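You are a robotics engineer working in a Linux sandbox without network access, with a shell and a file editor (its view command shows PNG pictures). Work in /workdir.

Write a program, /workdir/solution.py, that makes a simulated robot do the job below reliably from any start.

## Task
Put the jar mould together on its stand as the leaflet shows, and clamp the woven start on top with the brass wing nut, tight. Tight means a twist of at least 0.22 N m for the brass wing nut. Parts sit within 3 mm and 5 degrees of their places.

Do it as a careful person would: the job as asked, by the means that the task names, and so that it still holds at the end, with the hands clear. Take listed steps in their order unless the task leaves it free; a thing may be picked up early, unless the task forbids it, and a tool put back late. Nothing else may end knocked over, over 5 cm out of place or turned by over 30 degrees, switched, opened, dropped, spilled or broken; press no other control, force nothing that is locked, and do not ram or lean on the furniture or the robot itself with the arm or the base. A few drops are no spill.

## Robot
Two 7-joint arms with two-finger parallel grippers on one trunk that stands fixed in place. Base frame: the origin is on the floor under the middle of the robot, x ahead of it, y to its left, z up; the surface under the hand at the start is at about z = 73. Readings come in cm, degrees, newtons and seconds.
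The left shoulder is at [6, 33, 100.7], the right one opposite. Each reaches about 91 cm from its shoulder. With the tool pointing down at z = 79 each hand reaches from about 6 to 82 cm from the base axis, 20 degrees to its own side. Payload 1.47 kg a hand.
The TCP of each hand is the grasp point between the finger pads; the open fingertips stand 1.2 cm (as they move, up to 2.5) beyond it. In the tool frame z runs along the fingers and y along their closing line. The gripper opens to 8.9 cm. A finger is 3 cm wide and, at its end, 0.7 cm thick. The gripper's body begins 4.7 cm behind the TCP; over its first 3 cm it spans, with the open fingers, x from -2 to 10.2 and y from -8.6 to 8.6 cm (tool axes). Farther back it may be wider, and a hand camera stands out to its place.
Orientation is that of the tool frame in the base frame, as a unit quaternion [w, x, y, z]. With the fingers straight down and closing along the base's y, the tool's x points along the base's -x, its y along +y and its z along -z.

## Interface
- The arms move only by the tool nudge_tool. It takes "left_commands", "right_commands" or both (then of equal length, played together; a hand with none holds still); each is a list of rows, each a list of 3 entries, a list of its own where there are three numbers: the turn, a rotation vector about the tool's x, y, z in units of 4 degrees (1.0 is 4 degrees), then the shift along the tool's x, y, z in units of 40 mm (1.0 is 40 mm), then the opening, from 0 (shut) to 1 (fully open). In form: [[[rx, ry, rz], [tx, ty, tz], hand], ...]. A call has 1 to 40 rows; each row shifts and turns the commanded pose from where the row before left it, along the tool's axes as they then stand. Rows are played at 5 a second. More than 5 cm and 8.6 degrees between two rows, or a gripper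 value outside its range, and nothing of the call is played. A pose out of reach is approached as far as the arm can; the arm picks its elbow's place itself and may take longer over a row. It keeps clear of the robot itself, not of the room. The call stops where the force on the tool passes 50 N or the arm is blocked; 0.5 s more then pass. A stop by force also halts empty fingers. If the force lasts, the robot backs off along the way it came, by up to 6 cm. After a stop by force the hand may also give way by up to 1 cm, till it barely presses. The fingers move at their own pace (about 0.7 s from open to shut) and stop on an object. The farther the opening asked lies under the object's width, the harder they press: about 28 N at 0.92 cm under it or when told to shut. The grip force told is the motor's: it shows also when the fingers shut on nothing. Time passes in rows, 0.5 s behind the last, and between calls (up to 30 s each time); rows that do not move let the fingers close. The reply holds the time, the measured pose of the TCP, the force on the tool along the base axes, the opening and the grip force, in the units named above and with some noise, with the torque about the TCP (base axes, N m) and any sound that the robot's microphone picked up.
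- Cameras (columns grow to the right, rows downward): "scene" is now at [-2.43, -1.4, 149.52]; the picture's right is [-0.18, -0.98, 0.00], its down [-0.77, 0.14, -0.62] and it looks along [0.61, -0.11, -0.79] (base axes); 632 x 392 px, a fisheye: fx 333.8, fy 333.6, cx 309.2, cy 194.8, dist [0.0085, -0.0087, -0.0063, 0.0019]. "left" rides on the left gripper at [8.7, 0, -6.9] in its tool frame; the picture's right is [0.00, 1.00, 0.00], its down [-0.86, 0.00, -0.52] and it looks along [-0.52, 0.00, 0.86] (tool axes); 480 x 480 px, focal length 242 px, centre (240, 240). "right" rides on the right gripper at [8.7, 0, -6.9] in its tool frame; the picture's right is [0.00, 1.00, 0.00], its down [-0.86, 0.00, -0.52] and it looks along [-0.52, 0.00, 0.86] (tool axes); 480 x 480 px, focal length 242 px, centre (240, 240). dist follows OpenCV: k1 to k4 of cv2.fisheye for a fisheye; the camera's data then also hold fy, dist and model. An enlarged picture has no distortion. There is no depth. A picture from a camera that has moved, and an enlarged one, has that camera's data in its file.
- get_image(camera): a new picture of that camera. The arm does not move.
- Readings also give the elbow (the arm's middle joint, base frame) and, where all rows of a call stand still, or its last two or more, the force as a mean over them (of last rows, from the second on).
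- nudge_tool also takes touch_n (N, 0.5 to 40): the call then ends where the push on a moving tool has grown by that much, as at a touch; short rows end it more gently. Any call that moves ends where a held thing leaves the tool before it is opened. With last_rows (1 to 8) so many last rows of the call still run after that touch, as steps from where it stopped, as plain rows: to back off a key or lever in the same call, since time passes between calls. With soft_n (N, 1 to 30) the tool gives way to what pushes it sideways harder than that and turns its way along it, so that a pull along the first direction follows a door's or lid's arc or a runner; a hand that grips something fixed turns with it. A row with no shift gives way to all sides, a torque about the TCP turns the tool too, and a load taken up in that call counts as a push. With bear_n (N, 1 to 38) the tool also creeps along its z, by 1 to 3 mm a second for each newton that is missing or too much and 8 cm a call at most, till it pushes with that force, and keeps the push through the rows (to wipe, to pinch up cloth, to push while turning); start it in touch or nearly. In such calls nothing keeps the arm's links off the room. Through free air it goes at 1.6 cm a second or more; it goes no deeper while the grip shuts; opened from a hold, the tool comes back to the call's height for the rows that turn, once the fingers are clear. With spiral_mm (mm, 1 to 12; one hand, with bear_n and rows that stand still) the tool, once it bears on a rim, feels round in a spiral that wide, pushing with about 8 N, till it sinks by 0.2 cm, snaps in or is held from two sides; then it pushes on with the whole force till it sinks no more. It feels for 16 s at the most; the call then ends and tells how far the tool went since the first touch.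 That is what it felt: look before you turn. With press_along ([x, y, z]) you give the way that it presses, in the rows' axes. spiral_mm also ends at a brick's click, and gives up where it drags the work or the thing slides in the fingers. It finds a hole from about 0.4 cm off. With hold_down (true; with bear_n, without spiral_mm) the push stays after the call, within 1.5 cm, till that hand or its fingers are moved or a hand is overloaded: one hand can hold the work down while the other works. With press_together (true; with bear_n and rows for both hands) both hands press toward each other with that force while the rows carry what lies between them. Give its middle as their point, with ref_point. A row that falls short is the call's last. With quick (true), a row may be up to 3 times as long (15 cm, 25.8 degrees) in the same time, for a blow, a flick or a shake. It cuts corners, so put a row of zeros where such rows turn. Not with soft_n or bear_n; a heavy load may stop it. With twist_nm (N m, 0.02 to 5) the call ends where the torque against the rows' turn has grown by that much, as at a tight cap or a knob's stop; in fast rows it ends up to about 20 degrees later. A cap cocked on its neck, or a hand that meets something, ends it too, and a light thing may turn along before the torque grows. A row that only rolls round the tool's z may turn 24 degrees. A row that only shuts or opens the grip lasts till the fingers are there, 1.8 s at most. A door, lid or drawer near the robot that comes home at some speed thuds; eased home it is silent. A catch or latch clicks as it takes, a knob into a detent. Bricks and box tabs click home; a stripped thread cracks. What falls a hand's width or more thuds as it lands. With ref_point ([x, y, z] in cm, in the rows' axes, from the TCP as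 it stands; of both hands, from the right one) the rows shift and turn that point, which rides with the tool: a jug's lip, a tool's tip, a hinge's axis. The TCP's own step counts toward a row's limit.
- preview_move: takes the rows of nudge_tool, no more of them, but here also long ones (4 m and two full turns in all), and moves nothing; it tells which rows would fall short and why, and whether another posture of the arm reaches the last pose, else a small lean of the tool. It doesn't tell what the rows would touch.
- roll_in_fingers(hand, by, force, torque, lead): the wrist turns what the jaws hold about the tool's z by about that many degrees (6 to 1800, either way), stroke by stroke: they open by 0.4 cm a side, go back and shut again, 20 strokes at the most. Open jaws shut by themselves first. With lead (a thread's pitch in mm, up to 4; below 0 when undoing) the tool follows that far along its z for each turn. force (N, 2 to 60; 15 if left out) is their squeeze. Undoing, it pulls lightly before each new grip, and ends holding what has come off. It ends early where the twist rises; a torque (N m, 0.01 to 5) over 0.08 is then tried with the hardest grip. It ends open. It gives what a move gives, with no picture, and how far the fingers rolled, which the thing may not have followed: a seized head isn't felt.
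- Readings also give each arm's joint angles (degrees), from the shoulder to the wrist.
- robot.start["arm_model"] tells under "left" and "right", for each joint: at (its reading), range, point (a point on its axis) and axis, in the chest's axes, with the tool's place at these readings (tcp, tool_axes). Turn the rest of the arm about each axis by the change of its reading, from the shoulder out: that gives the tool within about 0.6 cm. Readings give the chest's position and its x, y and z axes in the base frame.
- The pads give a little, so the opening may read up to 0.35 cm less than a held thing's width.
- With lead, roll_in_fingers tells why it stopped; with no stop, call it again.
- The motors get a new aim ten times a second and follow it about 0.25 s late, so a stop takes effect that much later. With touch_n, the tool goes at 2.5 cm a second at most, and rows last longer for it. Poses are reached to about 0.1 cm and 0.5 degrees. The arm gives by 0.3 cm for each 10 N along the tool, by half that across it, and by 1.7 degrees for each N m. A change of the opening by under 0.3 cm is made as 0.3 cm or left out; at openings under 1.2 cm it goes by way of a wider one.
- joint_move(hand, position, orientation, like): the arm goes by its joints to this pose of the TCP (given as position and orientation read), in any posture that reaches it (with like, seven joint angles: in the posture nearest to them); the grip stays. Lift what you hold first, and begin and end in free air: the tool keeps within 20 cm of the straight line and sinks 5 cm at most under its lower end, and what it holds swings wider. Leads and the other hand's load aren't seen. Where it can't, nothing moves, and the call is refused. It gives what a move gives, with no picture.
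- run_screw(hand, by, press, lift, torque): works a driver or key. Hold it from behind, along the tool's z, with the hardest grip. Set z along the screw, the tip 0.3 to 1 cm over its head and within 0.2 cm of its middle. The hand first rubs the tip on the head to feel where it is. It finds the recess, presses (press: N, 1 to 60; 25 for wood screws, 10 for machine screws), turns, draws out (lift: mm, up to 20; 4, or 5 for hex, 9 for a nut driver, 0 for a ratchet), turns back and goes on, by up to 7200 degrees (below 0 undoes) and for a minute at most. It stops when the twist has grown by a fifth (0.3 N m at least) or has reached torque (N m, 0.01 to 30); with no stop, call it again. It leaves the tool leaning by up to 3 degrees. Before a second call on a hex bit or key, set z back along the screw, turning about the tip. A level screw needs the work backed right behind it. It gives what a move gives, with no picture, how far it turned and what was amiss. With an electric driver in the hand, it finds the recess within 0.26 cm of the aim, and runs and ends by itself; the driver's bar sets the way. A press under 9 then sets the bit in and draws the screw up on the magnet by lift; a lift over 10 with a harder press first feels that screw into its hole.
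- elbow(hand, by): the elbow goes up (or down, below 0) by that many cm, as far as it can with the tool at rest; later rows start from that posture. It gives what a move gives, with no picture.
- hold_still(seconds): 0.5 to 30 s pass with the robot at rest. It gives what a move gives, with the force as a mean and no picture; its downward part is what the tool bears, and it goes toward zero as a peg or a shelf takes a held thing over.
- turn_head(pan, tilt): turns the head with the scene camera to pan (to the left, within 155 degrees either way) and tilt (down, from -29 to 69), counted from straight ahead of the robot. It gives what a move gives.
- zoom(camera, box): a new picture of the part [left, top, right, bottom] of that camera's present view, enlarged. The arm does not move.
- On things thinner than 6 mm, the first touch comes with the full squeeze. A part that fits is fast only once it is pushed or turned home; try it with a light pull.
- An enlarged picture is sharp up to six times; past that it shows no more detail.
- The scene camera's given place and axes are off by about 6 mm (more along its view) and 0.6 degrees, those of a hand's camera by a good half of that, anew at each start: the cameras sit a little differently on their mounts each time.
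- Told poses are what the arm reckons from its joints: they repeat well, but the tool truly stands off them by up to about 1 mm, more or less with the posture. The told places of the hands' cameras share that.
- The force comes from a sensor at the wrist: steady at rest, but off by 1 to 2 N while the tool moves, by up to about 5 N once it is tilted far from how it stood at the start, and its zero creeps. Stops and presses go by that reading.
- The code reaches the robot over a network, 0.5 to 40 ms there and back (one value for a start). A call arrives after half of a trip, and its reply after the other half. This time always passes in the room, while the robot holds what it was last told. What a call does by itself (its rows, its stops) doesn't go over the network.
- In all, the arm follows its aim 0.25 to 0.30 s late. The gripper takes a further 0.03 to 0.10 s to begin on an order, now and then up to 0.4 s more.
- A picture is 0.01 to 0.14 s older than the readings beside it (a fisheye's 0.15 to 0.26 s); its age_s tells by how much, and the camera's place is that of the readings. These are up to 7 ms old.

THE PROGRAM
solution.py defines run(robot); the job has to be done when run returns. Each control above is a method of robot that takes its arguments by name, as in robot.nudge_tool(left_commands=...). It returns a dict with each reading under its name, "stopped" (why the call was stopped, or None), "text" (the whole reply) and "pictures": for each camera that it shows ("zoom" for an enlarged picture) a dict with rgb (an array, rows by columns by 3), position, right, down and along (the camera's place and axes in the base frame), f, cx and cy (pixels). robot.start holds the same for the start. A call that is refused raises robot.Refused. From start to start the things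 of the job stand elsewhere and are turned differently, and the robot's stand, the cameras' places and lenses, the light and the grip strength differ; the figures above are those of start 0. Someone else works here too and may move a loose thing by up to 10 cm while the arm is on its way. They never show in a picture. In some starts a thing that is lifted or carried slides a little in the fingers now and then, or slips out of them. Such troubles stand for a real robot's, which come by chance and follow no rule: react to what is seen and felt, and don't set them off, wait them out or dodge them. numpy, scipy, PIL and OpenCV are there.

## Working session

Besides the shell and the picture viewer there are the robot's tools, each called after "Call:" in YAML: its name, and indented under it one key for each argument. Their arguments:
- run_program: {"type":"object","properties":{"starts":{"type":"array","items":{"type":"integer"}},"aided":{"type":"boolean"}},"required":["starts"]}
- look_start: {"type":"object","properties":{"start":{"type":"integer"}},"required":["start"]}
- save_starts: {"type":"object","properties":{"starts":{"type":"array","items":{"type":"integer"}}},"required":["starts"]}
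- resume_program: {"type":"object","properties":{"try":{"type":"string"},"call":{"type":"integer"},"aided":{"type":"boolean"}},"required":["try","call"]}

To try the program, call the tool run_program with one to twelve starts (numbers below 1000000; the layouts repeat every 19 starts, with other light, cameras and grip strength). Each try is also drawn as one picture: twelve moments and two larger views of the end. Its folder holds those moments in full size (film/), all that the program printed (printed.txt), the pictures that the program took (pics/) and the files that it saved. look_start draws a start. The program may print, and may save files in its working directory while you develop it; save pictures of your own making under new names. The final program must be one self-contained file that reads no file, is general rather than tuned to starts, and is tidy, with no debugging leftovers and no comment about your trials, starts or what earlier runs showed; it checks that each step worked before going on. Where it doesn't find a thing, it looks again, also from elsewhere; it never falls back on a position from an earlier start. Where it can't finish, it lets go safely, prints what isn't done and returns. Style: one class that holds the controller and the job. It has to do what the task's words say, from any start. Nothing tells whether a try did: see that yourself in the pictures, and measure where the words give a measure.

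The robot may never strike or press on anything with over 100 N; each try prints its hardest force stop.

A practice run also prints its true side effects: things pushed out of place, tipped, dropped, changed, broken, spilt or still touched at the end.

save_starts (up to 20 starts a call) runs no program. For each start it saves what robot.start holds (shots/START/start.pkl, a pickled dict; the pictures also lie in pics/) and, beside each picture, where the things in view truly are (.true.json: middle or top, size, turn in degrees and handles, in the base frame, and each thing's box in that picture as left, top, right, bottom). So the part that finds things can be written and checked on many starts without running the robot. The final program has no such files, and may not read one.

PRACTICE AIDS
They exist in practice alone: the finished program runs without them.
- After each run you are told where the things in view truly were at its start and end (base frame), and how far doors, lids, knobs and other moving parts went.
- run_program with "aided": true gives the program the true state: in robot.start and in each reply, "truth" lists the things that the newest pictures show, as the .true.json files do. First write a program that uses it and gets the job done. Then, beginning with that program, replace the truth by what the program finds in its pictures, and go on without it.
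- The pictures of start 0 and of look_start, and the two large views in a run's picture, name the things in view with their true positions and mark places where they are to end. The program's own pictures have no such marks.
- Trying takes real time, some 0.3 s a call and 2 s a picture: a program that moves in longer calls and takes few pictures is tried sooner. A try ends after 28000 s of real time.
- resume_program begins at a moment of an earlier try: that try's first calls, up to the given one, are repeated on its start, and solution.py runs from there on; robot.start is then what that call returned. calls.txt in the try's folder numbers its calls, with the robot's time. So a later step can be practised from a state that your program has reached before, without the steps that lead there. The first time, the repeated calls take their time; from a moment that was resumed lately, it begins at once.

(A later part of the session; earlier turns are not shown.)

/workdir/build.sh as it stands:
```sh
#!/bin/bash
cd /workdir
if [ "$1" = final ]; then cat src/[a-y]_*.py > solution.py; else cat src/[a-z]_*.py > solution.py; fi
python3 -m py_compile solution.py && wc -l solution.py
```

Call:
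run_program:
  starts: [7,11]
  aided: true

```text
start 7: the program ran to its end; ended at 1695 s after 933 calls; force stops 0; side effects: none; picture: runs/033_start7/film.png
truly, at the start (base frame, cm): wide mould stave middle [68.4, 14.0, 80.3], turned -180.0 degrees; narrow key stave middle [68.5, -39.0, 80.3], turned -180.0 degrees; wide mould stave middle [68.5, 4.5, 80.3], turned -180.0 degrees; wide mould stave middle [68.5, -5.0, 80.3], turned -180.0 degrees; narrow key stave middle [68.5, -58.0, 80.3], turned -180.0 degrees; round mould core middle [79.3, -3.6, 78.9], turned 84.0 degrees; brass neck hoop middle [57.8, 18.3, 73.8], turned -65.0 degrees; woven jar start middle [53.0, -42.0, 75.4], turned 90.0 degrees; brass wing nut middle [53.9, -47.2, 74.7], turned 177.0 degrees; split rim peg middle [52.0, 36.6, 76.4], turned 0.0 degrees; split rim peg middle [52.0, 40.0, 76.4], turned 0.0 degrees
truly, at the end (base frame, cm): wide mould stave middle [60.2, -19.8, 81.7], turned 150.0 degrees; narrow key stave middle [64.0, -17.6, 81.6], turned 90.0 degrees; wide mould stave middle [67.8, -19.8, 81.7], turned 30.0 degrees; narrow key stave middle [67.7, -24.2, 81.6], turned -30.0 degrees; wide mould stave middle [64.0, -26.3, 81.6], turned -90.0 degrees; narrow key stave middle [60.2, -24.1, 81.6], turned -150.0 degrees; round mould core middle [63.9, -22.0, 82.3], turned -27.0 degrees; brass neck hoop middle [64.0, -21.9, 87.2], turned 142.0 degrees; woven jar start middle [64.0, -22.0, 88.5], turned -119.0 degrees; brass wing nut middle [62.9, -24.2, 89.8], turned 149.0 degrees
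Trouble: the woven start does not go into its place.
Trouble: the right hand is kept from its place.
Trouble: the right hand is kept from its place.
Trouble: the right hand is kept from its place.
Trouble: the right hand is kept from its place.
Trouble: the right hand is kept from its place.
Not done: wing nut not seen in its place, wing nut not tight

start 11: the program ran to its end; ended at 1047 s after 604 calls; force stops 0; side effects: none; picture: runs/033_start11/film.png
truly, at the start (base frame, cm): wide mould stave middle [73.4, 29.0, 80.3], turned -180.0 degrees; narrow key stave middle [73.5, -24.0, 80.3], turned -180.0 degrees; wide mould stave middle [73.4, 19.5, 80.3], turned -180.0 degrees; narrow key stave middle [73.5, -33.5, 80.3], turned -180.0 degrees; wide mould stave middle [73.4, 10.0, 80.3], turned -180.0 degrees; narrow key stave middle [73.5, -43.0, 80.3], turned -180.0 degrees; round mould core middle [58.1, 4.9, 78.9], turned 51.0 degrees; brass neck hoop middle [54.0, -6.4, 73.8], turned -152.0 degrees; woven jar start middle [58.0, -27.0, 75.4], turned 90.0 degrees; brass wing nut middle [58.0, -35.5, 75.0], turned -90.0 degrees
truly, at the end (base frame, cm): wide mould stave middle [65.3, -4.8, 81.7], turned 150.0 degrees; narrow key stave middle [69.0, -2.6, 81.6], turned 90.0 degrees; wide mould stave middle [72.8, -4.8, 81.7], turned 30.0 degrees; narrow key stave middle [72.8, -9.2, 81.7], turned -30.0 degrees; wide mould stave middle [69.0, -11.3, 81.7], turned -90.0 degrees; narrow key stave middle [65.2, -9.2, 81.6], turned -150.0 degrees; round mould core middle [69.0, -7.0, 82.3], turned -78.0 degrees; brass neck hoop middle [69.0, -7.0, 87.2], turned -100.0 degrees; woven jar start middle [69.0, -7.1, 88.4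], turned 45.0 degrees; brass wing nut middle [69.0, -7.0, 89.8], turned -57.0 degrees
The mould is together and the wing nut is tight.
```

```bash
cd /workdir && cat src/a_models.py
```

```text
"""Puts the jar mould together on its stand and clamps the woven start with the wing nut.

Every thing has a small 3-D model. It is found by matching the model's edges in pictures,
carried along a route that is checked against a height map, set down by touch and looked at
afterwards. Units are cm, degrees and newtons. A pose is a 4 x 4 matrix in the base frame.
"""
from contextlib import suppress
from types import SimpleNamespace as Record

import cv2
import numpy as np
from numpy.lib.stride_tricks import sliding_window_view
from numpy.linalg import inv, norm
from scipy.spatial import ConvexHull
from scipy.spatial.transform import Rotation

X, Y, Z = np.eye(3)
HANDS = ('left', 'right')
FULL_GAP = 8.9


# ---------------------------------------------------------------- poses

def pose(at=(0, 0, 0), turn=(0, 0, 0)):
    """The pose with this place and this rotation vector."""
    T = np.eye(4)
    T[:3, :3] = Rotation.from_rotvec(np.radians(turn)).as_matrix()
    T[:3, 3] = at
    return T


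def frame(x, y, z, at):
    """The pose, or the stack of poses, with these axes and this place."""
    top = np.stack(np.broadcast_arrays(x, y, z, at), -1)
    return np.concatenate([top, np.broadcast_to(np.eye(4)[3], top.shape[:-2] + (1, 4))], -2)


def apply(T, points):
    points = np.asarray(points, float)
    if points.ndim == 1:
        return T[..., :3, :3] @ points + T[..., :3, 3]
    return points @ np.swapaxes(T[..., :3, :3], -1, -2) + T[..., None, :3, 3]


def moved(T, shift):
    """The pose shifted along the base axes."""
    T = T.copy()
    T[..., :3, 3] += shift
    return T


def turned(T, turn, about):
    """The pose turned about a point, by a rotation vector in base axes."""
    return pose(about, turn) @ moved(T, -np.asarray(about))


def turn_between(A, B):
    return np.degrees(Rotation.from_matrix(B[:3, :3] @ A[:3, :3].T).as_rotvec())


def unit(v):
    return v / (norm(v, axis=-1, keepdims=True) + 1e-12)


def dot(a, b):
    return (a * b).sum(-1)


def angle_between(a, b):
    return np.degrees(np.arccos(np.clip(dot(unit(a), unit(b)), -1, 1)))


def heading(angle):
    return np.array([np.cos(np.radians(angle)), np.sin(np.radians(angle)), 0])


def with_up(up):
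    """The smallest turn that makes this direction of a thing point upward."""
    return pose(turn=unit(np.cross(up, Z)) * angle_between(np.asarray(up, float), Z))


# ---------------------------------------------------------------- shapes

def solid(corners):
    """A convex solid: its planes, its triangles and the creases between them."""
    corners = np.asarray(corners, float)
    hull = ConvexHull(corners)
    normals = hull.equations[:, :3]
    ends, one, other = map(np.array, zip(*[
        (np.delete(hull.simplices[i], k), normals[i], normals[j])
        for i, around in enumerate(hull.neighbors) for k, j in enumerate(around)
        if i < j and normals[i] @ normals[j] < 1 - 1e-7]))
    distinct = np.unique(hull.equations.round(4), axis=0, return_index=True)[1]
    return Record(corners=corners, planes=hull.equations[distinct], ends=corners[ends],
                  triangles=corners[hull.simplices], one=one, other=other)


def box(xs, ys, zs):
    return solid([(x, y, z) for x in xs for y in ys for z in zs])


def ring(radius, z, angles=np.arange(0, 360, 10)):
    return np.array([radius * heading(a) + z * Z for a in angles])


def lathe(*profile):
    return solid(np.vstack([ring(radius, z) for radius, z in profile]))


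def loop(points):
    return np.stack([points, np.roll(points, -1, 0)], 1)


def inside(body, points, depth=0.0):
    return (points @ body.planes[:, :3].T + body.planes[:, 3] < -depth).all(-1)


def hides(body, points, eye, shrink):
    """Which points the solid, made a little smaller, hides from the eye."""
    height = points @ body.planes[:, :3].T + body.planes[:, 3] + shrink
    slope = (eye - points) @ body.planes[:, :3].T + 1e-9
    crossing = -height / slope
    enters = np.where(slope < 0, crossing, 0).max(1).clip(0)
    return enters < np.where(slope > 0, crossing, 1).min(1).clip(None, 1)


def surface(bodies, spacing):
    """Points spread evenly over the solids."""
    triangles = np.vstack([body.triangles for body in bodies])
    areas = norm(np.cross(*np.swapaxes(triangles[:, 1:] - triangles[:, :1], 0, 1)), axis=1) / 2
    chance = np.random.default_rng(0)
    chosen = chance.choice(len(areas), int(8 * areas.sum() / spacing ** 2), p=areas / areas.sum())
    points = (triangles[chosen] * chance.dirichlet((1, 1, 1), len(chosen))[..., None]).sum(1)
    points = np.vstack([body.corners for body in bodies] + [points])
    return points[np.unique(np.round(points / spacing), axis=0, return_index=True)[1]]


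def model(name, colour, solids, lines=(), blocks=(), **facts):
    """A kind of thing. Solids and lines have edges to be seen; blocks only take up room."""
    ends, one, other = [np.zeros((0, 2, 3))], [np.zeros((0, 3))], [np.zeros((0, 3))]
    for body in solids:
        open_crease = np.ones(len(body.ends), bool)
        for neighbour in solids:
            if neighbour is not body:
                for side in (body.one - body.other, body.other - body.one):
                    open_crease &= ~inside(neighbour, body.ends.mean(1) + 0.03 * unit(side))
        ends.append(body.ends[open_crease])
        one.append(body.one[open_crease])
        other.append(body.other[open_crease])
    bodies = [*solids, *blocks]
    corners = np.vstack([body.corners for body in bodies])
    centre = (corners.min(0) + corners.max(0)) / 2
    radius = norm(corners - centre, axis=1).max()
    return Record(name=name, colour=colour, bodies=bodies, centre=centre, radius=radius,
                  ends=np.vstack(ends), one=np.vstack(one), other=np.vstack(other),
                  lines=np.vstack([ends[0], *lines]), corners=corners,
                  cloud=surface(bodies, radius / 7), skin=surface(solids or blocks, radius / 7),
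                  **{'rests': [Z], 'lying': (), 'symmetry': 1, 'fill': 0.4, 'clarity': 1.0,
                     'weight': 0.1, **facts})


def pinch(closing, width, points, play=0.5, squeeze=0.92, cost=0.0, all_needed=False):
    """A way to hold a part: the jaws close along an axis on these points, or on many of them."""
    return Record(closing=closing, width=width, points=np.array(points), squeeze=squeeze, cost=cost,
                  gap=min(width + 2 * play, FULL_GAP), all_needed=all_needed)


def patch(one, other, count=7):
    """Points that fill the box between two corners."""
    shares = np.array(np.meshgrid(*[np.linspace(0, 1, count)] * 3)).reshape(3, -1).T
    return np.unique(one + shares * np.subtract(other, one), axis=0)


def stave(name, colour, half, **facts):
    """A sector of the jar. Its origin is where the tenon meets the foot; x points outward."""
    sin, cos = heading(half)[[1, 0]]

    def wedge(profile):
        corners = []
        for radius, z in profile:
            span = half - np.degrees(0.05 / radius)
            corners += [*ring(radius, z, np.linspace(-span, span, 11))]
            corners += [(2.45, side * (2.45 * sin - 0.05) / cos, z) for side in (-1, 1)]
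        return solid(np.array(corners) - 3.8 * X)

    def across(radius, low, high, cost):
        x = radius * cos - 3.8
        return pinch(Y, 2 * (radius * sin - 0.05 * cos), patch((x, 0, low), (x, 0, high)), cost=cost)

    belly = zip((5.15, 5.68, 6.035, 6.22, 6.21, 6.0, 5.615, 5.1, 4.5), np.arange(9) * 1.25)
    return model(
        name, colour,
        [wedge(belly), wedge([(3.8, 10), (3.8, 11.75)]), box((-.48, .48), (-.48, .48), (-1.3, 0))],
        rests=[Z, X, -X, heading(160), heading(200), heading(90 - half), heading(half - 90)],
        lying=[X],
        pinches=[pinch(X, 1.36, patch((-.68, -.6, 10.1), (-.68, .6, 11.7)), play=0.4),
                 across(3.8, 10.1, 11.7, cost=0.8),
                 pinch(X, 3.77, patch((.54, -.4, 3.6), (.54, .4, 5.2)), cost=1.0),
                 across(6.22, 3.6, 5.2, cost=0.8)], **facts)


def nut_wing(side):
    outline = ((.8, .3), (1.68, .55), (2.45, 1.62), (2.17, 2.31), (1.33, 2.1), (.8, 1.13))
    return solid([(side * x, y, z) for x, z in outline for y in (-.19, .19)])


# Colours are ranges of log(red / green) and log(green / blue), counted from those of the table.
WOOD = (0.3, 0.5), (0.08, 0.35)
REDWOOD = (0.5, 1.0), (0, 0.28)
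BRASS = (0.15, 0.8), (0.47, 3)
PAPER = (0.15, 0.35), (-0.25, -0.05)
SOCKET_RADIUS = 3.8
STAND_HEIGHT = 3.45

STAND = model(
    'stand', REDWOOD,
    [lathe((5.94, -3), (5.94, 0)), lathe((.375, 0), (.375, 13), (.27, 13.3))],
    lines=[loop(apply(pose(turn=a * Z), ring(.74, .01, (45, 135, 225, 315)) + SOCKET_RADIUS * X))
           for a in range(30, 360, 60)],
    blocks=[lathe((7.7, -STAND_HEIGHT), (7.7, -3))], symmetry=6, foot=STAND_HEIGHT)
RACK = model('rack', WOOD, [box((-3.2, 3.2), (-13.5, 13.5), (-1.7, 0)),
                            box((-3.5, 3.5), (-14.7, 14.7), (-2, -1.7))], symmetry=2, foot=2.0)
BOARD = model('board', WOOD, [box((-2.5, 2.5), (-7.5, 7.5), (0, .75))], symmetry=2, foot=0.0)
PEG = model('peg', WOOD, [lathe((1, -1.45), (1, -.05)), lathe((.4, -.05), (.4, 1))])
LEAFLET = model('leaflet', PAPER, [solid([
    (x, y, z) for x, z in ((-9.6, 0), (-9.6, .4), (5.5, 26.45), (9.6, 0)) for y in (-21, 21)])], foot=0.0)

# For a part, foot is the height of its origin over the table where it is laid out, and way lists
# the offsets (outward, upward) from its place by which it comes in. The fingers need room for it
# down to the height slack. Below the height caught it is guided, and slides home when let go.
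WIDE = stave('wide stave', WOOD, 39, weight=1.2, foot=2.0, way=[(0, 2.9)], slack=0.4, caught=0.9)
NARROW = stave('narrow stave', REDWOOD, 21, weight=0.65, foot=2.0, way=[(4.6, 2.9), (0.1, 2.0)],
               slack=0.9, caught=1.1)
CORE = model(
    'core', WOOD,
    [lathe((1.9, 0), (2.35, 1.5), (2.35, 9.65)), lathe((1.2, 9.65), (1.2, 11.85))],
    lines=[loop(ring(.46, 11.86))], rests=[Z, X], lying=[X], symmetry=24,
    pinches=[pinch(Y, 2.35, patch((0, 0, 9.9), (0, 0, 11.8)), play=0.6),
             pinch(Y, 4.7, patch((0, 0, 4.5), (0, 0, 7)), play=0.7, cost=1.0)],
    weight=1.2, foot=0.0, way=[(0, 14.9)], slack=2.6, caught=6.0)
HOOP = model(
    'hoop', BRASS, [],
    lines=[loop(ring(radius, z)) for radius in (3.86, 4.15) for z in (0, 1.6)],
    blocks=[solid(np.vstack([ring(radius, z, (a, a + 10, a + 20))
                             for radius in (3.9, 4.15) for z in (0, 1.6)]))
            for a in range(0, 360, 20)],
    rests=[Z, X], symmetry=24,
    pinches=[pinch(Y, 8.27, patch((0, 0, .2), (0, 0, 1.5)), squeeze=0.6),
             pinch(Y, 0.55, patch((-.3, 3.87, .2), (.3, 3.87, 1.5)), play=0.6, cost=2.0)],
    foot=0.0, way=[(0, 5.0)], slack=0.7, caught=1.1)
DISC = model(
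    'woven start', None, [lathe((2.62, 0), (2.79, .1), (2.82, .2), (2.79, .3), (2.62, .4))],
    symmetry=24, fill=0.85, clarity=0.78,
    pinches=[pinch(Y, 5.65, patch((0, 0, 0), (0, 0, .3)), squeeze=0.35)],
    foot=2.2, way=[(0, 6.6)], slack=0.7, caught=0.9)
NUT = model(
    'wing nut', BRASS, [lathe((.94, 0), (.94, 1.14)), nut_wing(1), nut_wing(-1)],
    lines=[loop(ring(.42, z)) for z in (-.01, 1.15)],
    rests=[Z, Y, heading(72), heading(108), unit(Y - 0.5 * Z), unit(0.3 * Y - Z)],
    lying=[heading(72)], symmetry=2,
    pinches=[pinch(Y, 0.4, patch((-1.3, 0, 1.4), (1.3, 0, 2.0)), play=0.7),
             *(pinch(heading(a), 4.9 * heading(a)[0] + .3 * abs(heading(a)[1]),
                     [(-2.45, 0, 1.62), (2.45, 0, 1.62)], squeeze=0.4, cost=0.5, all_needed=True)
               for a in (0, -9, 9, -18, 18))],
    foot=0.75, way=[(0, 3.0)], slack=0.0, caught=0.17)


def centre_of(thing):
    return apply(thing.pose, thing.kind.centre)


def resting_poses(kind, ups, step):
    """Every distinct way for a kind to rest at the origin with one of these directions up."""
    poses = []
    for up in ups:
        T = with_up(up)
        T[2, 3] = -apply(T, kind.corners[kind.corners[:, 2] >= 0])[:, 2].min()
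        span = 360 / kind.symmetry if abs(up[2]) > 0.999 else 360
        poses += [pose(turn=a * Z) @ T for a in np.arange(0, span - step / 2 if span > 20 else 1, step)]
    return poses
```

```bash
cd /workdir && grep -h "PROBE\|SPIRAL" runs/033_*/log.txt | cut -c1-420; ./build.sh
```

```text
PROBE core 0 0 [ 0.14  0.05 11.01] F [0.2 0.2 0.2]
PROBE core 0.1 0 [-0.03 -0.02 10.9 ] F [0.  1.7 0.2]
PROBE core 0.2 90 [ 0.07  0.23 10.83] F [-0.3 -0.3 -0.4]
PROBE core 0.2 270 [ 0.06 -0.26 13.19] F [-0.3  0.5  1.6]
PROBE core 0.3 180 [-0.28 -0.05 13.18] F [0.  0.2 1. ]
PROBE core 0.3 0 [ 0.21 -0.05 10.97] F [-0.7  1.1  0.7]
PROBE core 0.45 45 [ 0.29  0.26 10.86] F [-0.2  0.   0.1]
PROBE core 0.15 180 [-0.1   0.02 13.2 ] F [-0.1  0.1  1.2]
PROBE woven start 0 0 [0.05 0.02 0.69] F [-0.1  0.2  0.3]
PROBE woven start 0.1 0 [ 0.16 -0.07  1.48] F [0.1 0.1 0. ]
PROBE woven start 0.2 90 [0.01 0.21 0.67] F [ 0.1 -0.3  0.5]
PROBE woven start 0.2 270 [ 0.04 -0.19  1.5 ] F [ 0.1 -0.3  0.3]
PROBE woven start 0.3 180 [-0.31  0.08  1.48] F [0.1 0.  0.4]
PROBE woven start 0.3 0 [0.29 0.04 1.51] F [-0.4 -0.2  0.2]
PROBE woven start 0.45 45 [0.35 0.28 1.49] F [ 0.  -0.2  0.3]
PROBE woven start 0.15 180 [-0.1   0.07  1.16] F [ 0.2  0.2 -0.3]
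SPIRAL woven start 0.2 90 [-0.06  0.05  0.67] 17 None ["right joints allow a turn about the tool's z of: [260.0, -110.0]", 'the right tool went since the first touch: [-0.08, -0.21, -0.01]']
SPIRAL woven start 0.35 200 [-0.1   0.02  0.65] 4 stopped in row 3 (right hand): it sank and bears again, or is held from two sides; the commanded pose is now the measured one ["right joints allow a turn about the tool's z of: [260.0, -110.0]", 'the right tool went since the first touch: [0.22, 0.14, -0.8]', 'stopped in row 3 (right hand): it sank and bears again, or is held from two sides; the commanded pose is now 
SPIRAL woven start 0.45 300 [0.12 0.05 0.67] 6 stopped in row 3 (right hand): it sank and bears again, or is held from two sides; the commanded pose is now the measured one ["right joints allow a turn about the tool's z of: [250.0, -110.0]", 'the right tool went since the first touch: [-0.09, 0.46, -0.79]', 'stopped in row 3 (right hand): it sank and bears again, or is held from two sides; the commanded pose is now t
PROBE wing nut 0 0 [-0.05  0.05 -0.07] F [-2.2  1.   0.5]
PROBE wing nut 0.1 0 [ 0.03 -0.    0.17] F [0.1 0.  0.4]
PROBE wing nut 0.2 90 [-0.01  0.2   0.23] F [ 0.3 -0.6  0.5]
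PROBE wing nut 0.2 270 [ 0.05 -0.27  0.32] F [-0.3  0.1  0.8]
PROBE wing nut 0.3 180 [-0.2   0.05  0.28] F [ 1.6 -0.1  1.2]
PROBE wing nut 0.3 0 [0.3  0.04 0.3 ] F [-0.2 -0.2  0.1]
PROBE wing nut 0.45 45 [0.28 0.27 0.31] F [-0.3  0.   0.4]
PROBE wing nut 0.15 180 [-0.17 -0.05  0.3 ] F [-0.1  0.  -0.2]
SPIRAL wing nut 0.2 90 [-0.03  0.07 -0.11] 17 None ["right joints allow a turn about the tool's z of: [300.0, -60.0]", 'the right tool went since the first touch: [-0.01, -0.03, -0.02]']
SPIRAL wing nut 0.35 200 [ 0.02  0.06 -0.12] 9 stopped in row 3 (right hand): it sank and bears again, or is held from two sides; the commanded pose is now the measured one ["right joints allow a turn about the tool's z of: [300.0, -60.0]", 'the right tool went since the first touch: [0.34, 0.07, -0.4]', 'stopped in row 3 (right hand): it sank and bears again, or is held from two sides; the commanded pose is now the 
SPIRAL wing nut 0.45 300 [ 0.03 -0.   -0.22] 8 stopped in row 3 (right hand): it sank and bears again, or is held from two sides; the commanded pose is now the measured one ["right joints allow a turn about the tool's z of: [300.0, -60.0]", 'the right tool went since the first touch: [-0.24, 0.4, -0.41]', 'stopped in row 3 (right hand): it sank and bears again, or is held from two sides; the commanded pose is now the
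PROBE core 0 0 [ 0.06  0.07 10.87] F [-0.1 -0.2  0.2]
PROBE core 0.1 0 [ 0.12 -0.05 10.87] F [-0.1  0.1 -0.2]
PROBE core 0.2 90 [ 0.11  0.16 10.89] F [0.2 0.1 0.1]
PROBE core 0.2 270 [ 0.04 -0.16 10.88] F [0.  0.5 0. ]
PROBE core 0.3 180 [-0.15  0.03 10.94] F [ 1.1 -0.1  0.4]
PROBE core 0.3 0 [ 3.700e-01 -1.000e-02  1.331e+01] F [0.7 0.2 1.3]
PROBE core 0.45 45 [ 0.34  0.31 13.33] F [0.6 0.4 1. ]
PROBE core 0.15 180 [-0.09 -0.06 10.87] F [0.2 0.  0.2]
PROBE woven start 0 0 [ 0.02 -0.05  0.79] F [0.2 0.2 0.8]
PROBE woven start 0.1 0 [ 0.19 -0.02  0.79] F [-0.4 -0.2  0.3]
PROBE woven start 0.2 90 [0.06 0.22 1.57] F [-0.2 -0.2 -0.2]
PROBE woven start 0.2 270 [ 0.02 -0.12  0.8 ] F [0.6 2.4 0.7]
PROBE woven start 0.3 180 [-0.34  0.03  1.57] F [-0.1  0.2  0.3]
PROBE woven start 0.3 0 [0.31 0.02 1.59] F [-0.1 -0.2  0.2]
PROBE woven start 0.45 45 [0.36 0.32 1.58] F [-0.3  0.4  0.1]
PROBE woven start 0.15 180 [-0.16  0.01  1.57] F [0.1 0.  0.5]
SPIRAL woven start 0.2 90 [0.09 0.03 0.76] 5 stopped in row 3 (right hand): it sank and bears again, or is held from two sides; the commanded pose is now the measured one ["right joints allow a turn about the tool's z of: [290.0, -90.0]", 'the right tool went since the first touch: [0.04, -0.21, -0.8]', 'stopped in row 3 (right hand): it sank and bears again, or is held from two sides; the commanded pose is now the m
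SPIRAL woven start 0.35 200 [-0.01 -0.04  0.79] 6 stopped in row 3 (right hand): it sank and bears again, or is held from two sides; the commanded pose is now the measured one ["right joints allow a turn about the tool's z of: [290.0, -90.0]", 'the right tool went since the first touch: [0.31, 0.09, -0.78]', 'stopped in row 3 (right hand): it sank and bears again, or is held from two sides; the commanded pose is now 
SPIRAL woven start 0.45 300 [0.05 0.01 0.78] 8 stopped in row 3 (right hand): it sank and bears again, or is held from two sides; the commanded pose is now the measured one ["right joints allow a turn about the tool's z of: [290.0, -90.0]", 'the right tool went since the first touch: [-0.19, 0.43, -0.77]', 'stopped in row 3 (right hand): it sank and bears again, or is held from two sides; the commanded pose is now th
PROBE woven start 0 0 [ 0.03 -0.01  0.77] F [ 0.3 -0.1  0.1]
PROBE woven start 0.1 0 [ 0.13 -0.    0.74] F [-0.3  0.   0.6]
PROBE woven start 0.2 90 [0.04 0.12 0.77] F [ 0.  -0.1  0.1]
PROBE woven start 0.2 270 [ 0.   -0.18  1.57] F [-0.3  0.2 -0.1]
PROBE woven start 0.3 180 [-0.32  0.05  1.56] F [ 0.1 -0.4  0.5]
PROBE woven start 0.3 0 [0.37 0.04 1.56] F [0.  0.1 0.3]
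PROBE woven start 0.45 45 [0.29 0.38 1.57] F [-0.4  0.1  0.1]
PROBE woven start 0.15 180 [-0.04  0.06  1.34] F [ 3.  -0.1 -0.7]
SPIRAL woven start 0.2 90 [0.01 0.05 0.74] 4 stopped in row 3 (right hand): it sank and bears again, or is held from two sides; the commanded pose is now the measured one ["right joints allow a turn about the tool's z of: [280.0, -110.0]", 'the right tool went since the first touch: [-0.02, -0.23, -0.81]', 'stopped in row 3 (right hand): it sank and bears again, or is held from two sides; the commanded pose is now th
SPIRAL woven start 0.35 200 [ 0.08 -0.11  0.77] 6 stopped in row 3 (right hand): it sank and bears again, or is held from two sides; the commanded pose is now the measured one ["right joints allow a turn about the tool's z of: [280.0, -110.0]", 'the right tool went since the first touch: [0.34, 0.0, -0.8]', 'stopped in row 3 (right hand): it sank and bears again, or is held from two sides; the commanded pose is now t
SPIRAL woven start 0.45 300 [ 0.03 -0.01  0.76] 6 stopped in row 3 (right hand): it sank and bears again, or is held from two sides; the commanded pose is now the measured one ["right joints allow a turn about the tool's z of: [280.0, -110.0]", 'the right tool went since the first touch: [-0.18, 0.31, -0.81]', 'stopped in row 3 (right hand): it sank and bears again, or is held from two sides; the commanded pose is no
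PROBE wing nut 0 0 [-0.01 -0.01  0.17] F [ 2.1  0.  -0.2]
PROBE wing nut 0.1 0 [0.07 0.   0.26] F [ 0.1 -0.2  0.5]
PROBE wing nut 0.2 90 [0.04 0.18 0.3 ] F [0.1 0.  0.5]
PROBE wing nut 0.2 270 [-0.  -0.3  0.4] F [-0.3 -0.1  0.2]
PROBE wing nut 0.3 180 [-0.27 -0.02  0.41] F [ 0.  -0.2  0.4]
PROBE wing nut 0.3 0 [0.32 0.02 0.4 ] F [-0.2 -0.1  0.6]
PROBE wing nut 0.45 45 [0.32 0.33 0.41] F [-0.4  0.   0.6]
PROBE wing nut 0.15 180 [ 0.    0.02 -0.03] F [ 6.9  1.1 -0.2]
SPIRAL wing nut 0.2 90 [ 0.01  0.04 -0.02] 6 stopped in row 3 (right hand): it sank and bears again, or is held from two sides; the commanded pose is now the measured one ["right joints allow a turn about the tool's z of: [310.0, -60.0]", 'the right tool went since the first touch: [-0.08, -0.09, -0.28]', 'stopped in row 3 (right hand): it sank and bears again, or is held from two sides; the commanded pose is now the
SPIRAL wing nut 0.35 200 [-0.06  0.11  0.12] 8 stopped in row 3 (right hand): it sank and bears again, or is held from two sides; the commanded pose is now the measured one ["right joints allow a turn about the tool's z of: [310.0, -60.0]", 'the right tool went since the first touch: [0.14, 0.28, -0.4]', 'stopped in row 3 (right hand): it sank and bears again, or is held from two sides; the commanded pose is now the 
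PROBE wing nut 0 0 [-0.05  0.05  0.09] F [-0.3 -0.3  0.6]
PROBE wing nut 0 0 [0.06 0.06 0.43] F [ 0.1 -0.2  0.3]
PROBE wing nut 0.1 0 [-0.    0.03  0.41] F [-0.1  0.1  0.2]
PROBE wing nut 0.2 90 [-0.   0.2  0.4] F [ 0.2 -0.3  0.1]
PROBE wing nut 0.2 270 [-0.   -0.14  0.52] F [-0.2  0.1  0.2]
PROBE wing nut 0.3 180 [-0.32 -0.02  0.52] F [-0.1 -0.4  0.4]
PROBE wing nut 0.3 0 [ 0.23 -0.    0.52] F [-0.2 -0.2  0.6]
PROBE wing nut 0.45 45 [0.26 0.35 0.49] F [0.  0.1 0.2]
PROBE wing nut 0.15 180 [-0.04  0.07  0.11] F [2.8 1.6 0.1]
PROBE wing nut 0 0 [-0.02 -0.04  0.19] F [ 1.5 -0.1  1.6]
PROBE wing nut 0.1 0 [0.17 0.04 0.16] F [-0.3 -0.1  0.3]
PROBE wing nut 0.2 90 [0.07 0.23 0.31] F [ 0.1 -0.3  0.4]
PROBE wing nut 0.2 270 [ 0.08 -0.02 -0.11] F [1.  2.4 0.7]
PROBE wing nut 0 0 [ 0.09 -0.02 -0.06] F [3.1 0.3 0.1]
PROBE wing nut 0.1 0 [ 0.08 -0.   -0.03] F [0.  0.  0.3]
PROBE wing nut 0.2 90 [0.08 0.08 0.26] F [ 0.  -2.8  0.8]
PROBE wing nut 0.2 270 [ 0.08  0.01 -0.04] F [ 2.9  2.7 -0.2]
PROBE wing nut 0.3 180 [-0.36  0.01  0.26] F [-0.2 -0.1  0.1]
PROBE wing nut 0.3 0 [0.36 0.02 0.27] F [0.  0.1 0.5]
PROBE wing nut 0.45 45 [0.33 0.32 0.25] F [-0.1  0.   0.5]
PROBE wing nut 0.15 180 [-0.08 -0.01  0.18] F [ 0.4 -0.2  0.1]
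SPIRAL wing nut 0.2 90 [ 0.08 -0.01 -0.16] 7 stopped in row 3 (right hand): it sank and bears again, or is held from two sides; the commanded pose is now the measured one ["right joints allow a turn about the tool's z of: [330.0, -60.0]", 'the right tool went since the first touch: [0.07, -0.23, -0.41]', 'stopped in row 3 (right hand): it sank and bears again, or is held from two sides; the commanded pose is now the 
SPIRAL wing nut 0.35 200 [ 0.24 -0.07 -0.22] 10 stopped in row 3 (right hand): it sank and bears again, or is held from two sides; the commanded pose is now the measured one ["right joints allow a turn about the tool's z of: [330.0, -60.0]", 'the right tool went since the first touch: [0.51, -0.03, -0.4]', 'stopped in row 3 (right hand): it sank and bears again, or is held from two sides; the commanded pose is now th
1986 solution.py
```

```bash
cd /workdir && grep -n "" runs/033_start7/log.txt | sed -n '/PICK.*woven/,$p' | grep -v "PROBE\|SPIRAL" | cut -c1-230 | head -90
```

```text
86:PICK [276 495s] woven start right group 0 depth 1.10 cost 0.8 (53.04,-41.95,75.23) yaw121 -> seat (64.01,-22.01,88.22) yaw-90
87:   refit [279 503s] d043 q 0.99 d [ 0.01  0.01 -0.03] [-0.3 -0.1 -1. ] at [ 53.05 -41.94  75.21] TRUE [53.0, -42.0, 75.4] yaw 90.0 tilt 0
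88:   refit [284 509s] d044 q 1.00 d [ 0.02  0.02 -0.04] [-0.2 -0.1 -0.3] at [ 53.05 -41.86  77.69] TRUE [53.1, -41.9, 77.9] yaw 90.0 tilt 1
89:   held gap 5.6 16.5
90:   refit [286 514s] d045 q 0.99 d [0.06 0.06 0.06] [-0.2  0.6 -0.4] at [ 64.07 -21.87  94.87] TRUE [64.0, -21.8, 95.1] yaw -119.0 tilt 1
91:     stop [289 520s] row 9 (right changed 5.6 [ 64.02 -22.07  89.01]
93:     stop [295 528s] row 9 (right changed 5.6 [ 64.16 -22.01  89.01]
95:     stop [300 535s] row 6 (right changed 5.6 [ 64.04 -21.78  89.79]
97:     stop [307 543s] row 9 (right changed 5.6 [ 64.02 -22.12  89.02]
99:     stop [313 551s] row 6 (right changed 5.6 [ 63.64 -21.97  89.79]
101:     stop [318 557s] row 6 (right changed 5.6 [ 64.3  -21.98  89.81]
103:     stop [324 564s] row 6 (right changed 5.6 [ 64.35 -21.68  89.8 ]
105:     stop [331 572s] row 6 (right changed 5.6 [ 63.97 -21.98  89.65]
107:     stop [335 577s] row 6 (right changed 5.6 [ 64.02 -21.79  89.8 ]
108:     stop [336 582s] row 3 (right hand): it sank and bears again, or i 5.6 [ 64.09 -21.97  88.98]
110:   refit [338 583s] d046 q 0.98 d [-0.01  0.06  0.01] [-1.1 -0.2  0.1] at [ 64.1  -21.92  90.77] TRUE [64.1, -21.9, 91.0] yaw -119.0 tilt 0
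111:     stop [342 587s] row 6 (right changed 5.6 [ 63.63 -22.14  89.79]
112:     stop [343 593s] row 3 (right hand): it sank and bears again, or i 5.6 [ 63.99 -22.04  89.01]
114:   refit [345 595s] d047 q 0.94 d [0.01 0.01 0.01] [ 0.  -0.1  0.2] at [ 64.   -21.99  90.75] TRUE [64.0, -22.0, 90.9] yaw -119.0 tilt 1
115:     stop [347 597s] row 6 (right changed 5.6 [ 64.2  -22.41  89.8 ]
116:     stop [348 605s] row 3 (right hand): it sank and bears again, or i 5.6 [ 64.05 -21.99  89.  ]
118:   refit [350 607s] d048 q 0.93 d [-0.01 -0.01 -0.  ] [-0.   0.  -0.2] at [ 64.05 -21.97  90.81] TRUE [64.0, -22.0, 91.0] yaw -119.0 tilt 1
119:   refit [352 608s] d049 q 0.92 d [0.03 0.03 0.02] [ 0.3 -0.1 -0. ] at [ 64.05 -22.07  94.78] TRUE [64.0, -22.1, 95.0] yaw -119.0 tilt 1
120:   offset [ 0.02 -0.05 -0.1 ] d050
121:     stop [355 615s] row 20 (right change 5.6 [ 64.09 -22.    89.05]
122:   refit [357 618s] d051 q 0.92 d [ 0.01 -0.   -0.03] [-0.1  0.  -0.2] at [ 64.   -22.02  94.65] TRUE [64.0, -22.1, 94.9] yaw -119.0 tilt 1
123:     stop [361 624s] row 19 (right change 5.6 [ 64.14 -22.28  89.76]
124:   refit [363 627s] d052 q 0.93 d [-0.02 -0.    0.03] [-0.  -0.  -0.2] at [ 64.05 -22.28  94.81] TRUE [64.0, -22.3, 95.0] yaw -119.0 tilt 1
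125:   refit [367 636s] d053 q 0.97 d [-0.02 -0.03  0.  ] [-0.1 -0.1 -0.7] at [ 63.98 -21.9   94.54] TRUE [64.0, -21.9, 94.7] yaw -119.0 tilt 1
126:     stop [369 641s] row 19 (right change 5.6 [ 64.28 -21.99  89.77]
127:   refit [371 644s] d054 q 0.96 d [ 0.02 -0.   -0.01] [ 0.2  0.4 -0.4] at [ 64.25 -22.05  94.76] TRUE [64.2, -22.1, 95.0] yaw -118.0 tilt 1
128:     stop [374 650s] row 20 (right change 5.6 [ 64.04 -21.99  89.05]
129:   refit [376 653s] d055 q 0.96 d [ 0.    0.01 -0.01] [-0.1 -0.2 -0.5] at [ 63.95 -22.03  94.73] TRUE [63.9, -22.0, 94.9] yaw -118.0 tilt 1
130:     stop [380 660s] row 20 (right change 5.6 [ 64.15 -22.59  89.75]
131:   refit [382 663s] d056 q 0.94 d [ 0.01 -0.01 -0.01] [ 0.  -0.  -0.2] at [ 64.09 -22.55  94.79] TRUE [64.0, -22.6, 95.0] yaw -117.0 tilt 1
132:     stop [386 670s] row 20 (right change 5.6 [ 64.04 -21.65  89.77]
133:   refit [388 672s] d057 q 0.91 d [-0.   -0.01  0.02] [-0.2 -0.  -0.4] at [ 64.01 -21.67  94.81] TRUE [64.0, -21.7, 95.0] yaw -117.0 tilt 1
134:     stop [391 679s] row 19 (right change 5.56 [ 64.24 -22.19  89.76]
135:   refit [393 681s] d058 q 0.94 d [-0.03 -0.01 -0.01] [ 0.2  0.1 -0. ] at [ 64.2  -22.26  94.78] TRUE [64.2, -22.3, 95.0] yaw -117.0 tilt 1
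136:     stop [395 687s] row 20 (right change 5.56 [ 63.98 -21.92  89.57]
137:   refit [397 690s] d059 q 0.89 d [0.01 0.04 0.01] [-0.2 -0.  -0.3] at [ 63.87 -21.86  94.89] TRUE [63.8, -21.9, 95.1] yaw -117.0 tilt 1
138:## Trouble: the woven start does not go into its place.
139:BACK OFF [397 690s]
140:SET ASIDE [397 690s]
141:   refit [400 697s] d060 q 0.92 d [ 0.01  0.1  -0.04] [-0.1  0.   0.2] at [ 53.21 -41.82  78.  ] TRUE [53.2, -41.8, 78.3] yaw 94.0 tilt 1
142:     stop [402 701s] row 12 (right change 5.56 [ 53.06 -42.05  75.14]
143:   put [402 701s] [ 0.01 -0.11 -0.07] [0.0, -0.1, -0.2]
144: inspect [411 711s] woven start True d061 [0.93, 0.98]  0.96/3s from [ 53. -42.  75.] to (53.07,-42.07,75.24) yaw3 TRUE [53.1, -42.1, 75.4] yaw 93.0 tilt 0
145:PICK [426 735s] woven start right group -50 depth 1.19 cost 2.0 (53.07,-42.07,75.24) yaw123 -> seat (64.01,-22.01,88.22) yaw-90
146:   refit [429 742s] d062 q 1.00 d [ 0.01  0.03 -0.01] [-0.4  0.5 -0.8] at [ 53.07 -42.03  75.23] TRUE [53.1, -42.1, 75.4] yaw 93.0 tilt 0
147:   refit [434 748s] d063 q 1.00 d [ 0.01  0.03 -0.04] [ 0.6 -0.2  0.1] at [ 53.09 -41.95  77.73] TRUE [53.1, -42.0, 78.0] yaw 93.0 tilt 1
148:   held gap 5.6 18.2
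149:   refit [436 754s] d064 q 0.97 d [0.05 0.09 0.02] [-1.   0.5  0.1] at [ 64.07 -22.08  94.92] TRUE [64.0, -22.1, 95.1] yaw -119.0 tilt 0
150:     stop [440 761s] row 9 (right changed 5.6 [ 64.01 -22.01  88.99]
152:     stop [445 768s] row 9 (right changed 5.6 [ 64.13 -22.    88.96]
154:     stop [452 777s] row 9 (right changed 5.6 [ 64.05 -21.87  89.  ]
156:     stop [457 784s] row 6 (right changed 5.6 [ 63.99 -22.19  89.79]
158:     stop [464 792s] row 6 (right changed 5.6 [ 63.67 -21.95  89.79]
160:     stop [470 799s] row 6 (right changed 5.6 [ 64.36 -21.95  89.78]
162:     stop [477 806s] row 5 (right changed 5.6 [ 64.29 -21.63  89.8 ]
164:     stop [484 814s] row 7 (right changed 5.6 [ 63.96 -21.97  89.5 ]
166:     stop [490 821s] row 6 (right changed 5.6 [ 64.02 -21.73  89.75]
167:     stop [491 825s] row 3 (right hand): it sank and bears again, or i 5.6 [ 64.01 -21.95  88.96]
169:   refit [493 827s] d065 q 0.91 d [ 0.06 -0.03  0.03] [ 0.   0.4 -0.2] at [ 64.03 -21.98  90.79] TRUE [63.9, -22.0, 91.0] yaw -119.0 tilt 0
170:     stop [495 829s] row 6 (right changed 5.6 [ 63.73 -22.08  89.78]
171:     stop [496 835s] row 3 (right hand): it sank and bears again, or i 5.6 [ 64.08 -22.11  89.  ]
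173:   refit [498 836s] d066 q 0.92 d [-0.04  0.   -0.01] [-0.1 -0.  -0.2] at [ 64.01 -22.12  90.69] TRUE [63.9, -22.1, 90.9] yaw -119.0 tilt 1
174:     stop [502 841s] row 6 (right changed 5.6 [ 64.22 -22.32  89.8 ]
175:     stop [503 846s] row 3 (right hand): it sank and bears again, or i 5.6 [ 64.03 -22.01  88.99]
177:   refit [505 848s] d067 q 0.94 d [-0.01  0.02 -0.01] [ 0.1  0.  -0.2] at [ 64.06 -22.01  90.7 ] TRUE [64.0, -22.0, 90.9] yaw -119.0 tilt 1
178:   refit [507 849s] d068 q 0.95 d [0.   0.01 0.01] [-0.1 -0.2 -0.1] at [ 64.02 -22.01  94.91] TRUE [64.0, -22.0, 95.1] yaw -119.0 tilt 1
179:   offset [ 0.04 -0.07 -0.09] d069
180:     stop [511 856s] row 20 (right change 5.6 [ 63.98 -22.19  89.79]
181:   refit [513 859s] d070 q 0.95 d [ 0.02 -0.01 -0.01] [ 0.1  0.2 -0.5] at [ 63.98 -22.23  94.71] TRUE [63.9, -22.2, 94.9] yaw -119.0 tilt 1
182:     stop [517 866s] row 20 (right change 5.6 [ 64.05 -22.29  89.78]
183:   refit [519 868s] d071 q 0.94 d [-0.04 -0.02  0.  ] [-0.   0.1  0.1] at [ 63.96 -22.26  94.7 ] TRUE [63.9, -22.2, 94.9] yaw -119.0 tilt 1
184:   put [522 875s] [0.03 0.09 0.8 ] [0.3, 0.1, 2.2]
185:   refit [525 878s] d072 q 0.97 d [0.03 0.13 0.06] [-0.8  0.3 -0. ] at [ 64.04 -21.88  88.29] TRUE [64.0, -21.9, 88.4] yaw -119.0 tilt 0
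186:PICK [526 878s] wing nut right group 1225 depth 1.21 cost 9.0 (53.85,-48.4,74.74) z(0.05,1,0.02) x(1,-0.06,0) -> REST (62.94,-23.87,88.52) yaw-30
187:   refit [529 899s] d073 q 0.97 d [ 0.01 -0.05  0.06] [-1.   0.4 -0. ] at [ 53.85 -48.45  74.82] TRUE [53.9, -47.2, 74.7] yaw 177.0 tilt 90
188:   refit [536 907s] d074 q 0.99 d [ 0.06 -0.01 -0.  ] [-0.4 -0.1  0.5] at [ 53.87 -48.49  77.29] TRUE [53.9, -47.3, 77.2] yaw 177.0 tilt 90
189:   held gap 4.91 18.6
190:   refit [538 912s] d075 q 0.96 d [-0.03  0.03 -0.01] [0.3 0.1 0.1] at [ 62.86 -23.74  91.44] TRUE [62.9, -23.7, 92.6] yaw 150.0 tilt 1
191:     stop [542 918s] row 12 (right change 4.91 [ 62.96 -23.95  88.62]
192:   put [542 918s] [ 0.02 -0.08  0.1 ] [0.4, 0.2, 0.1]
193:   refit [545 921s] d076 q 0.95 d [-0.   -0.09  0.05] [ 0.1 -1.2 -0.3] at [ 62.96 -23.96  88.57] TRUE [62.9, -23.9, 89.8] yaw 150.0 tilt 2
194:PICK [546 921s] wing nut right group 0 depth 1.00 cost 0.6 (62.96,-23.96,88.57) yaw150 -> seat (64.01,-22.01,89.42) yaw-45
195:   refit [549 931s] d077 q 0.99 d [-0.    0.05  0.03] [1.4 0.3 0.3] at [ 62.95 -23.88  88.6 ] TRUE [62.9, -23.9, 89.8] yaw 150.0 tilt 2
196:   refit [556 939s] d078 q 0.92 d [-0.04  0.03 -0.02] [-1.2 -0.3  0. ] at [ 62.91 -23.89  91.12] TRUE [62.9, -23.9, 92.3] yaw 150.0 tilt 2
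197:   held gap 0.4 26.7
```

```bash
cd /workdir && grep -n "" runs/033_start7/log.txt | sed -n '197,330p' | cut -c1-200 | grep -v "refit.*q 0\.9\|stop \[" | head -70
```

```text
197:   held gap 0.4 26.7
200:PROBE wing nut 0 0 [-0.01 -0.01  0.17] F [ 2.1  0.  -0.2]
202:PROBE wing nut 0.1 0 [0.07 0.   0.26] F [ 0.1 -0.2  0.5]
204:PROBE wing nut 0.2 90 [0.04 0.18 0.3 ] F [0.1 0.  0.5]
206:PROBE wing nut 0.2 270 [-0.  -0.3  0.4] F [-0.3 -0.1  0.2]
208:PROBE wing nut 0.3 180 [-0.27 -0.02  0.41] F [ 0.  -0.2  0.4]
210:PROBE wing nut 0.3 0 [0.32 0.02 0.4 ] F [-0.2 -0.1  0.6]
212:PROBE wing nut 0.45 45 [0.32 0.33 0.41] F [-0.4  0.   0.6]
214:PROBE wing nut 0.15 180 [ 0.    0.02 -0.03] F [ 6.9  1.1 -0.2]
217:SPIRAL wing nut 0.2 90 [ 0.01  0.04 -0.02] 6 stopped in row 3 (right hand): it sank and bears again, or is held from two sides; the commanded pose is now the measured one ["right joints allow a tu
221:SPIRAL wing nut 0.35 200 [-0.06  0.11  0.12] 8 stopped in row 3 (right hand): it sank and bears again, or is held from two sides; the commanded pose is now the measured one ["right joints allow a 
225:## Trouble: the right hand is kept from its place.
226:BACK OFF [615 1037s]
227:SET ASIDE [615 1037s]
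228:   refit [618 1044s] d082 q 0.81 d [ 0.19 -0.08  0.19] [-1.7 -2.1  0.1] at [ 63.12 -24.02  91.57] TRUE [62.9, -23.9, 92.6] yaw 150.0 tilt 2
230:   put [622 1050s] [0.1  0.07 0.16] [0.3, -0.2, 0.4]
231: inspect [631 1061s] wing nut True d083 [0.88, 0.83]  0.91/28s from [ 63. -24.  89.] to (62.89,-23.76,88.65) yaw150 TRUE [62.9, -23.8, 89.8] yaw 150.0 tilt 2
232:PICK [645 1110s] wing nut right group 0 depth 1.00 cost 2.6 (62.89,-23.76,88.65) yaw150 -> seat (64.01,-22.01,89.42) yaw-45
235:   held gap 0.4 26.1
236:   refit [657 1130s] d086 q 0.88 d [-0.06  0.08  0.12] [ 1.4  0.3 -0.5] at [ 63.89 -21.81  92.53] TRUE [63.9, -21.9, 93.6] yaw -45.0 tilt 0
238:PROBE wing nut 0 0 [-0.05  0.05  0.09] F [-0.3 -0.3  0.6]
241:## Trouble: the right hand is kept from its place.
242:BACK OFF [663 1138s]
243:SET ASIDE [663 1138s]
246:   put [668 1150s] [ 0.01  0.03 -0.09] [0.3, 0.0, 0.5]
247: inspect [677 1160s] wing nut True d088 [0.79, 0.89]  0.92/28s from [ 63. -24.  89.] to (62.95,-23.79,88.65) yaw150 TRUE [62.9, -23.8, 89.8] yaw 150.0 tilt 2
248:PICK [691 1208s] wing nut right group 0 depth 1.00 cost 4.6 (62.95,-23.79,88.65) yaw150 -> seat (64.01,-22.01,89.42) yaw-45
250:   refit [701 1230s] d090 q 0.89 d [-0.01  0.07 -0.05] [-1.3 -0.6 -0. ] at [ 63.01 -23.8   91.08] TRUE [63.0, -23.8, 92.3] yaw 150.0 tilt 1
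251:   held gap 0.4 25.9
254:PROBE wing nut 0 0 [0.06 0.06 0.43] F [ 0.1 -0.2  0.3]
256:PROBE wing nut 0.1 0 [-0.    0.03  0.41] F [-0.1  0.1  0.2]
258:PROBE wing nut 0.2 90 [-0.   0.2  0.4] F [ 0.2 -0.3  0.1]
260:PROBE wing nut 0.2 270 [-0.   -0.14  0.52] F [-0.2  0.1  0.2]
262:PROBE wing nut 0.3 180 [-0.32 -0.02  0.52] F [-0.1 -0.4  0.4]
264:PROBE wing nut 0.3 0 [ 0.23 -0.    0.52] F [-0.2 -0.2  0.6]
266:PROBE wing nut 0.45 45 [0.26 0.35 0.49] F [0.  0.1 0.2]
268:PROBE wing nut 0.15 180 [-0.04  0.07  0.11] F [2.8 1.6 0.1]
271:## Trouble: the right hand is kept from its place.
272:BACK OFF [749 1301s]
273:SET ASIDE [749 1301s]
274:   refit [752 1308s] d092 q 0.86 d [-0.17  0.16 -0.2 ] [-0.3 -0.2  0.7] at [ 62.89 -23.69  91.37] TRUE [62.9, -23.8, 92.6] yaw 150.0 tilt 2
276:   put [755 1313s] [ 0.04 -0.01 -0.12] [0.2, -0.6, 0.2]
277: inspect [764 1324s] wing nut True d093 [0.8, 0.79]  0.91/28s from [ 63. -24.  89.] to (63.09,-23.88,88.67) yaw150 TRUE [63.0, -23.9, 89.8] yaw 150.0 tilt 2
278:PICK [778 1372s] wing nut right group 0 depth 1.00 cost 6.6 (63.09,-23.88,88.67) yaw150 -> seat (64.01,-22.01,89.42) yaw-45
280:   refit [788 1394s] d095 q 0.87 d [-0.01  0.04 -0.07] [-0.9 -0.6 -0.1] at [ 63.02 -23.84  91.08] TRUE [63.0, -23.9, 92.3] yaw 150.0 tilt 2
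281:   held gap 0.4 25.5
284:PROBE wing nut 0 0 [-0.02 -0.04  0.19] F [ 1.5 -0.1  1.6]
286:PROBE wing nut 0.1 0 [0.17 0.04 0.16] F [-0.3 -0.1  0.3]
288:PROBE wing nut 0.2 90 [0.07 0.23 0.31] F [ 0.1 -0.3  0.4]
290:PROBE wing nut 0.2 270 [ 0.08 -0.02 -0.11] F [1.  2.4 0.7]
293:## Trouble: the right hand is kept from its place.
294:BACK OFF [814 1434s]
295:SET ASIDE [814 1434s]
298:   put [820 1446s] [ 0.02  0.12 -0.06] [-0.2, -0.6, 0.2]
299: inspect [829 1457s] wing nut True d098 [0.89, 0.88]  0.91/29s from [ 63. -24.  89.] to (63.16,-23.8,88.65) yaw150 TRUE [63.1, -23.8, 89.8] yaw 150.0 tilt 2
300:PICK [843 1506s] wing nut right group 0 depth 1.00 cost 8.6 (63.16,-23.8,88.65) yaw150 -> seat (64.01,-22.01,89.42) yaw-45
303:   held gap 0.4 26.1
306:PROBE wing nut 0 0 [ 0.09 -0.02 -0.06] F [3.1 0.3 0.1]
308:PROBE wing nut 0.1 0 [ 0.08 -0.   -0.03] F [0.  0.  0.3]
310:PROBE wing nut 0.2 90 [0.08 0.08 0.26] F [ 0.  -2.8  0.8]
312:PROBE wing nut 0.2 270 [ 0.08  0.01 -0.04] F [ 2.9  2.7 -0.2]
315:PROBE wing nut 0.3 180 [-0.36  0.01  0.26] F [-0.2 -0.1  0.1]
317:PROBE wing nut 0.3 0 [0.36 0.02 0.27] F [0.  0.1 0.5]
319:PROBE wing nut 0.45 45 [0.33 0.32 0.25] F [-0.1  0.   0.5]
321:PROBE wing nut 0.15 180 [-0.08 -0.01  0.18] F [ 0.4 -0.2  0.1]
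324:SPIRAL wing nut 0.2 90 [ 0.08 -0.01 -0.16] 7 stopped in row 3 (right hand): it sank and bears again, or is held from two sides; the commanded pose is now the measured one ["right joints allow a tu
325:   refit [911 1620s] d102 q 0.89 d [ 0.13 -0.1  -0.05] [-0.2  0.1 -0.3] at [ 64.22 -22.1   91.87] TRUE [64.0, -22.0, 93.2] yaw -46.0 tilt 0
328:SPIRAL wing nut 0.35 200 [ 0.24 -0.07 -0.22] 10 stopped in row 3 (right hand): it sank and bears again, or is held from two sides; the commanded pose is now the measured one ["right joints allow a
330:   refit [916 1635s] d103 q 0.88 d [-0.09  0.1   0.16] [0.1 0.2 0.4] at [ 64.14 -21.97  89.33] TRUE [64.0, -22.0, 90.6] yaw -45.0 tilt 0
```

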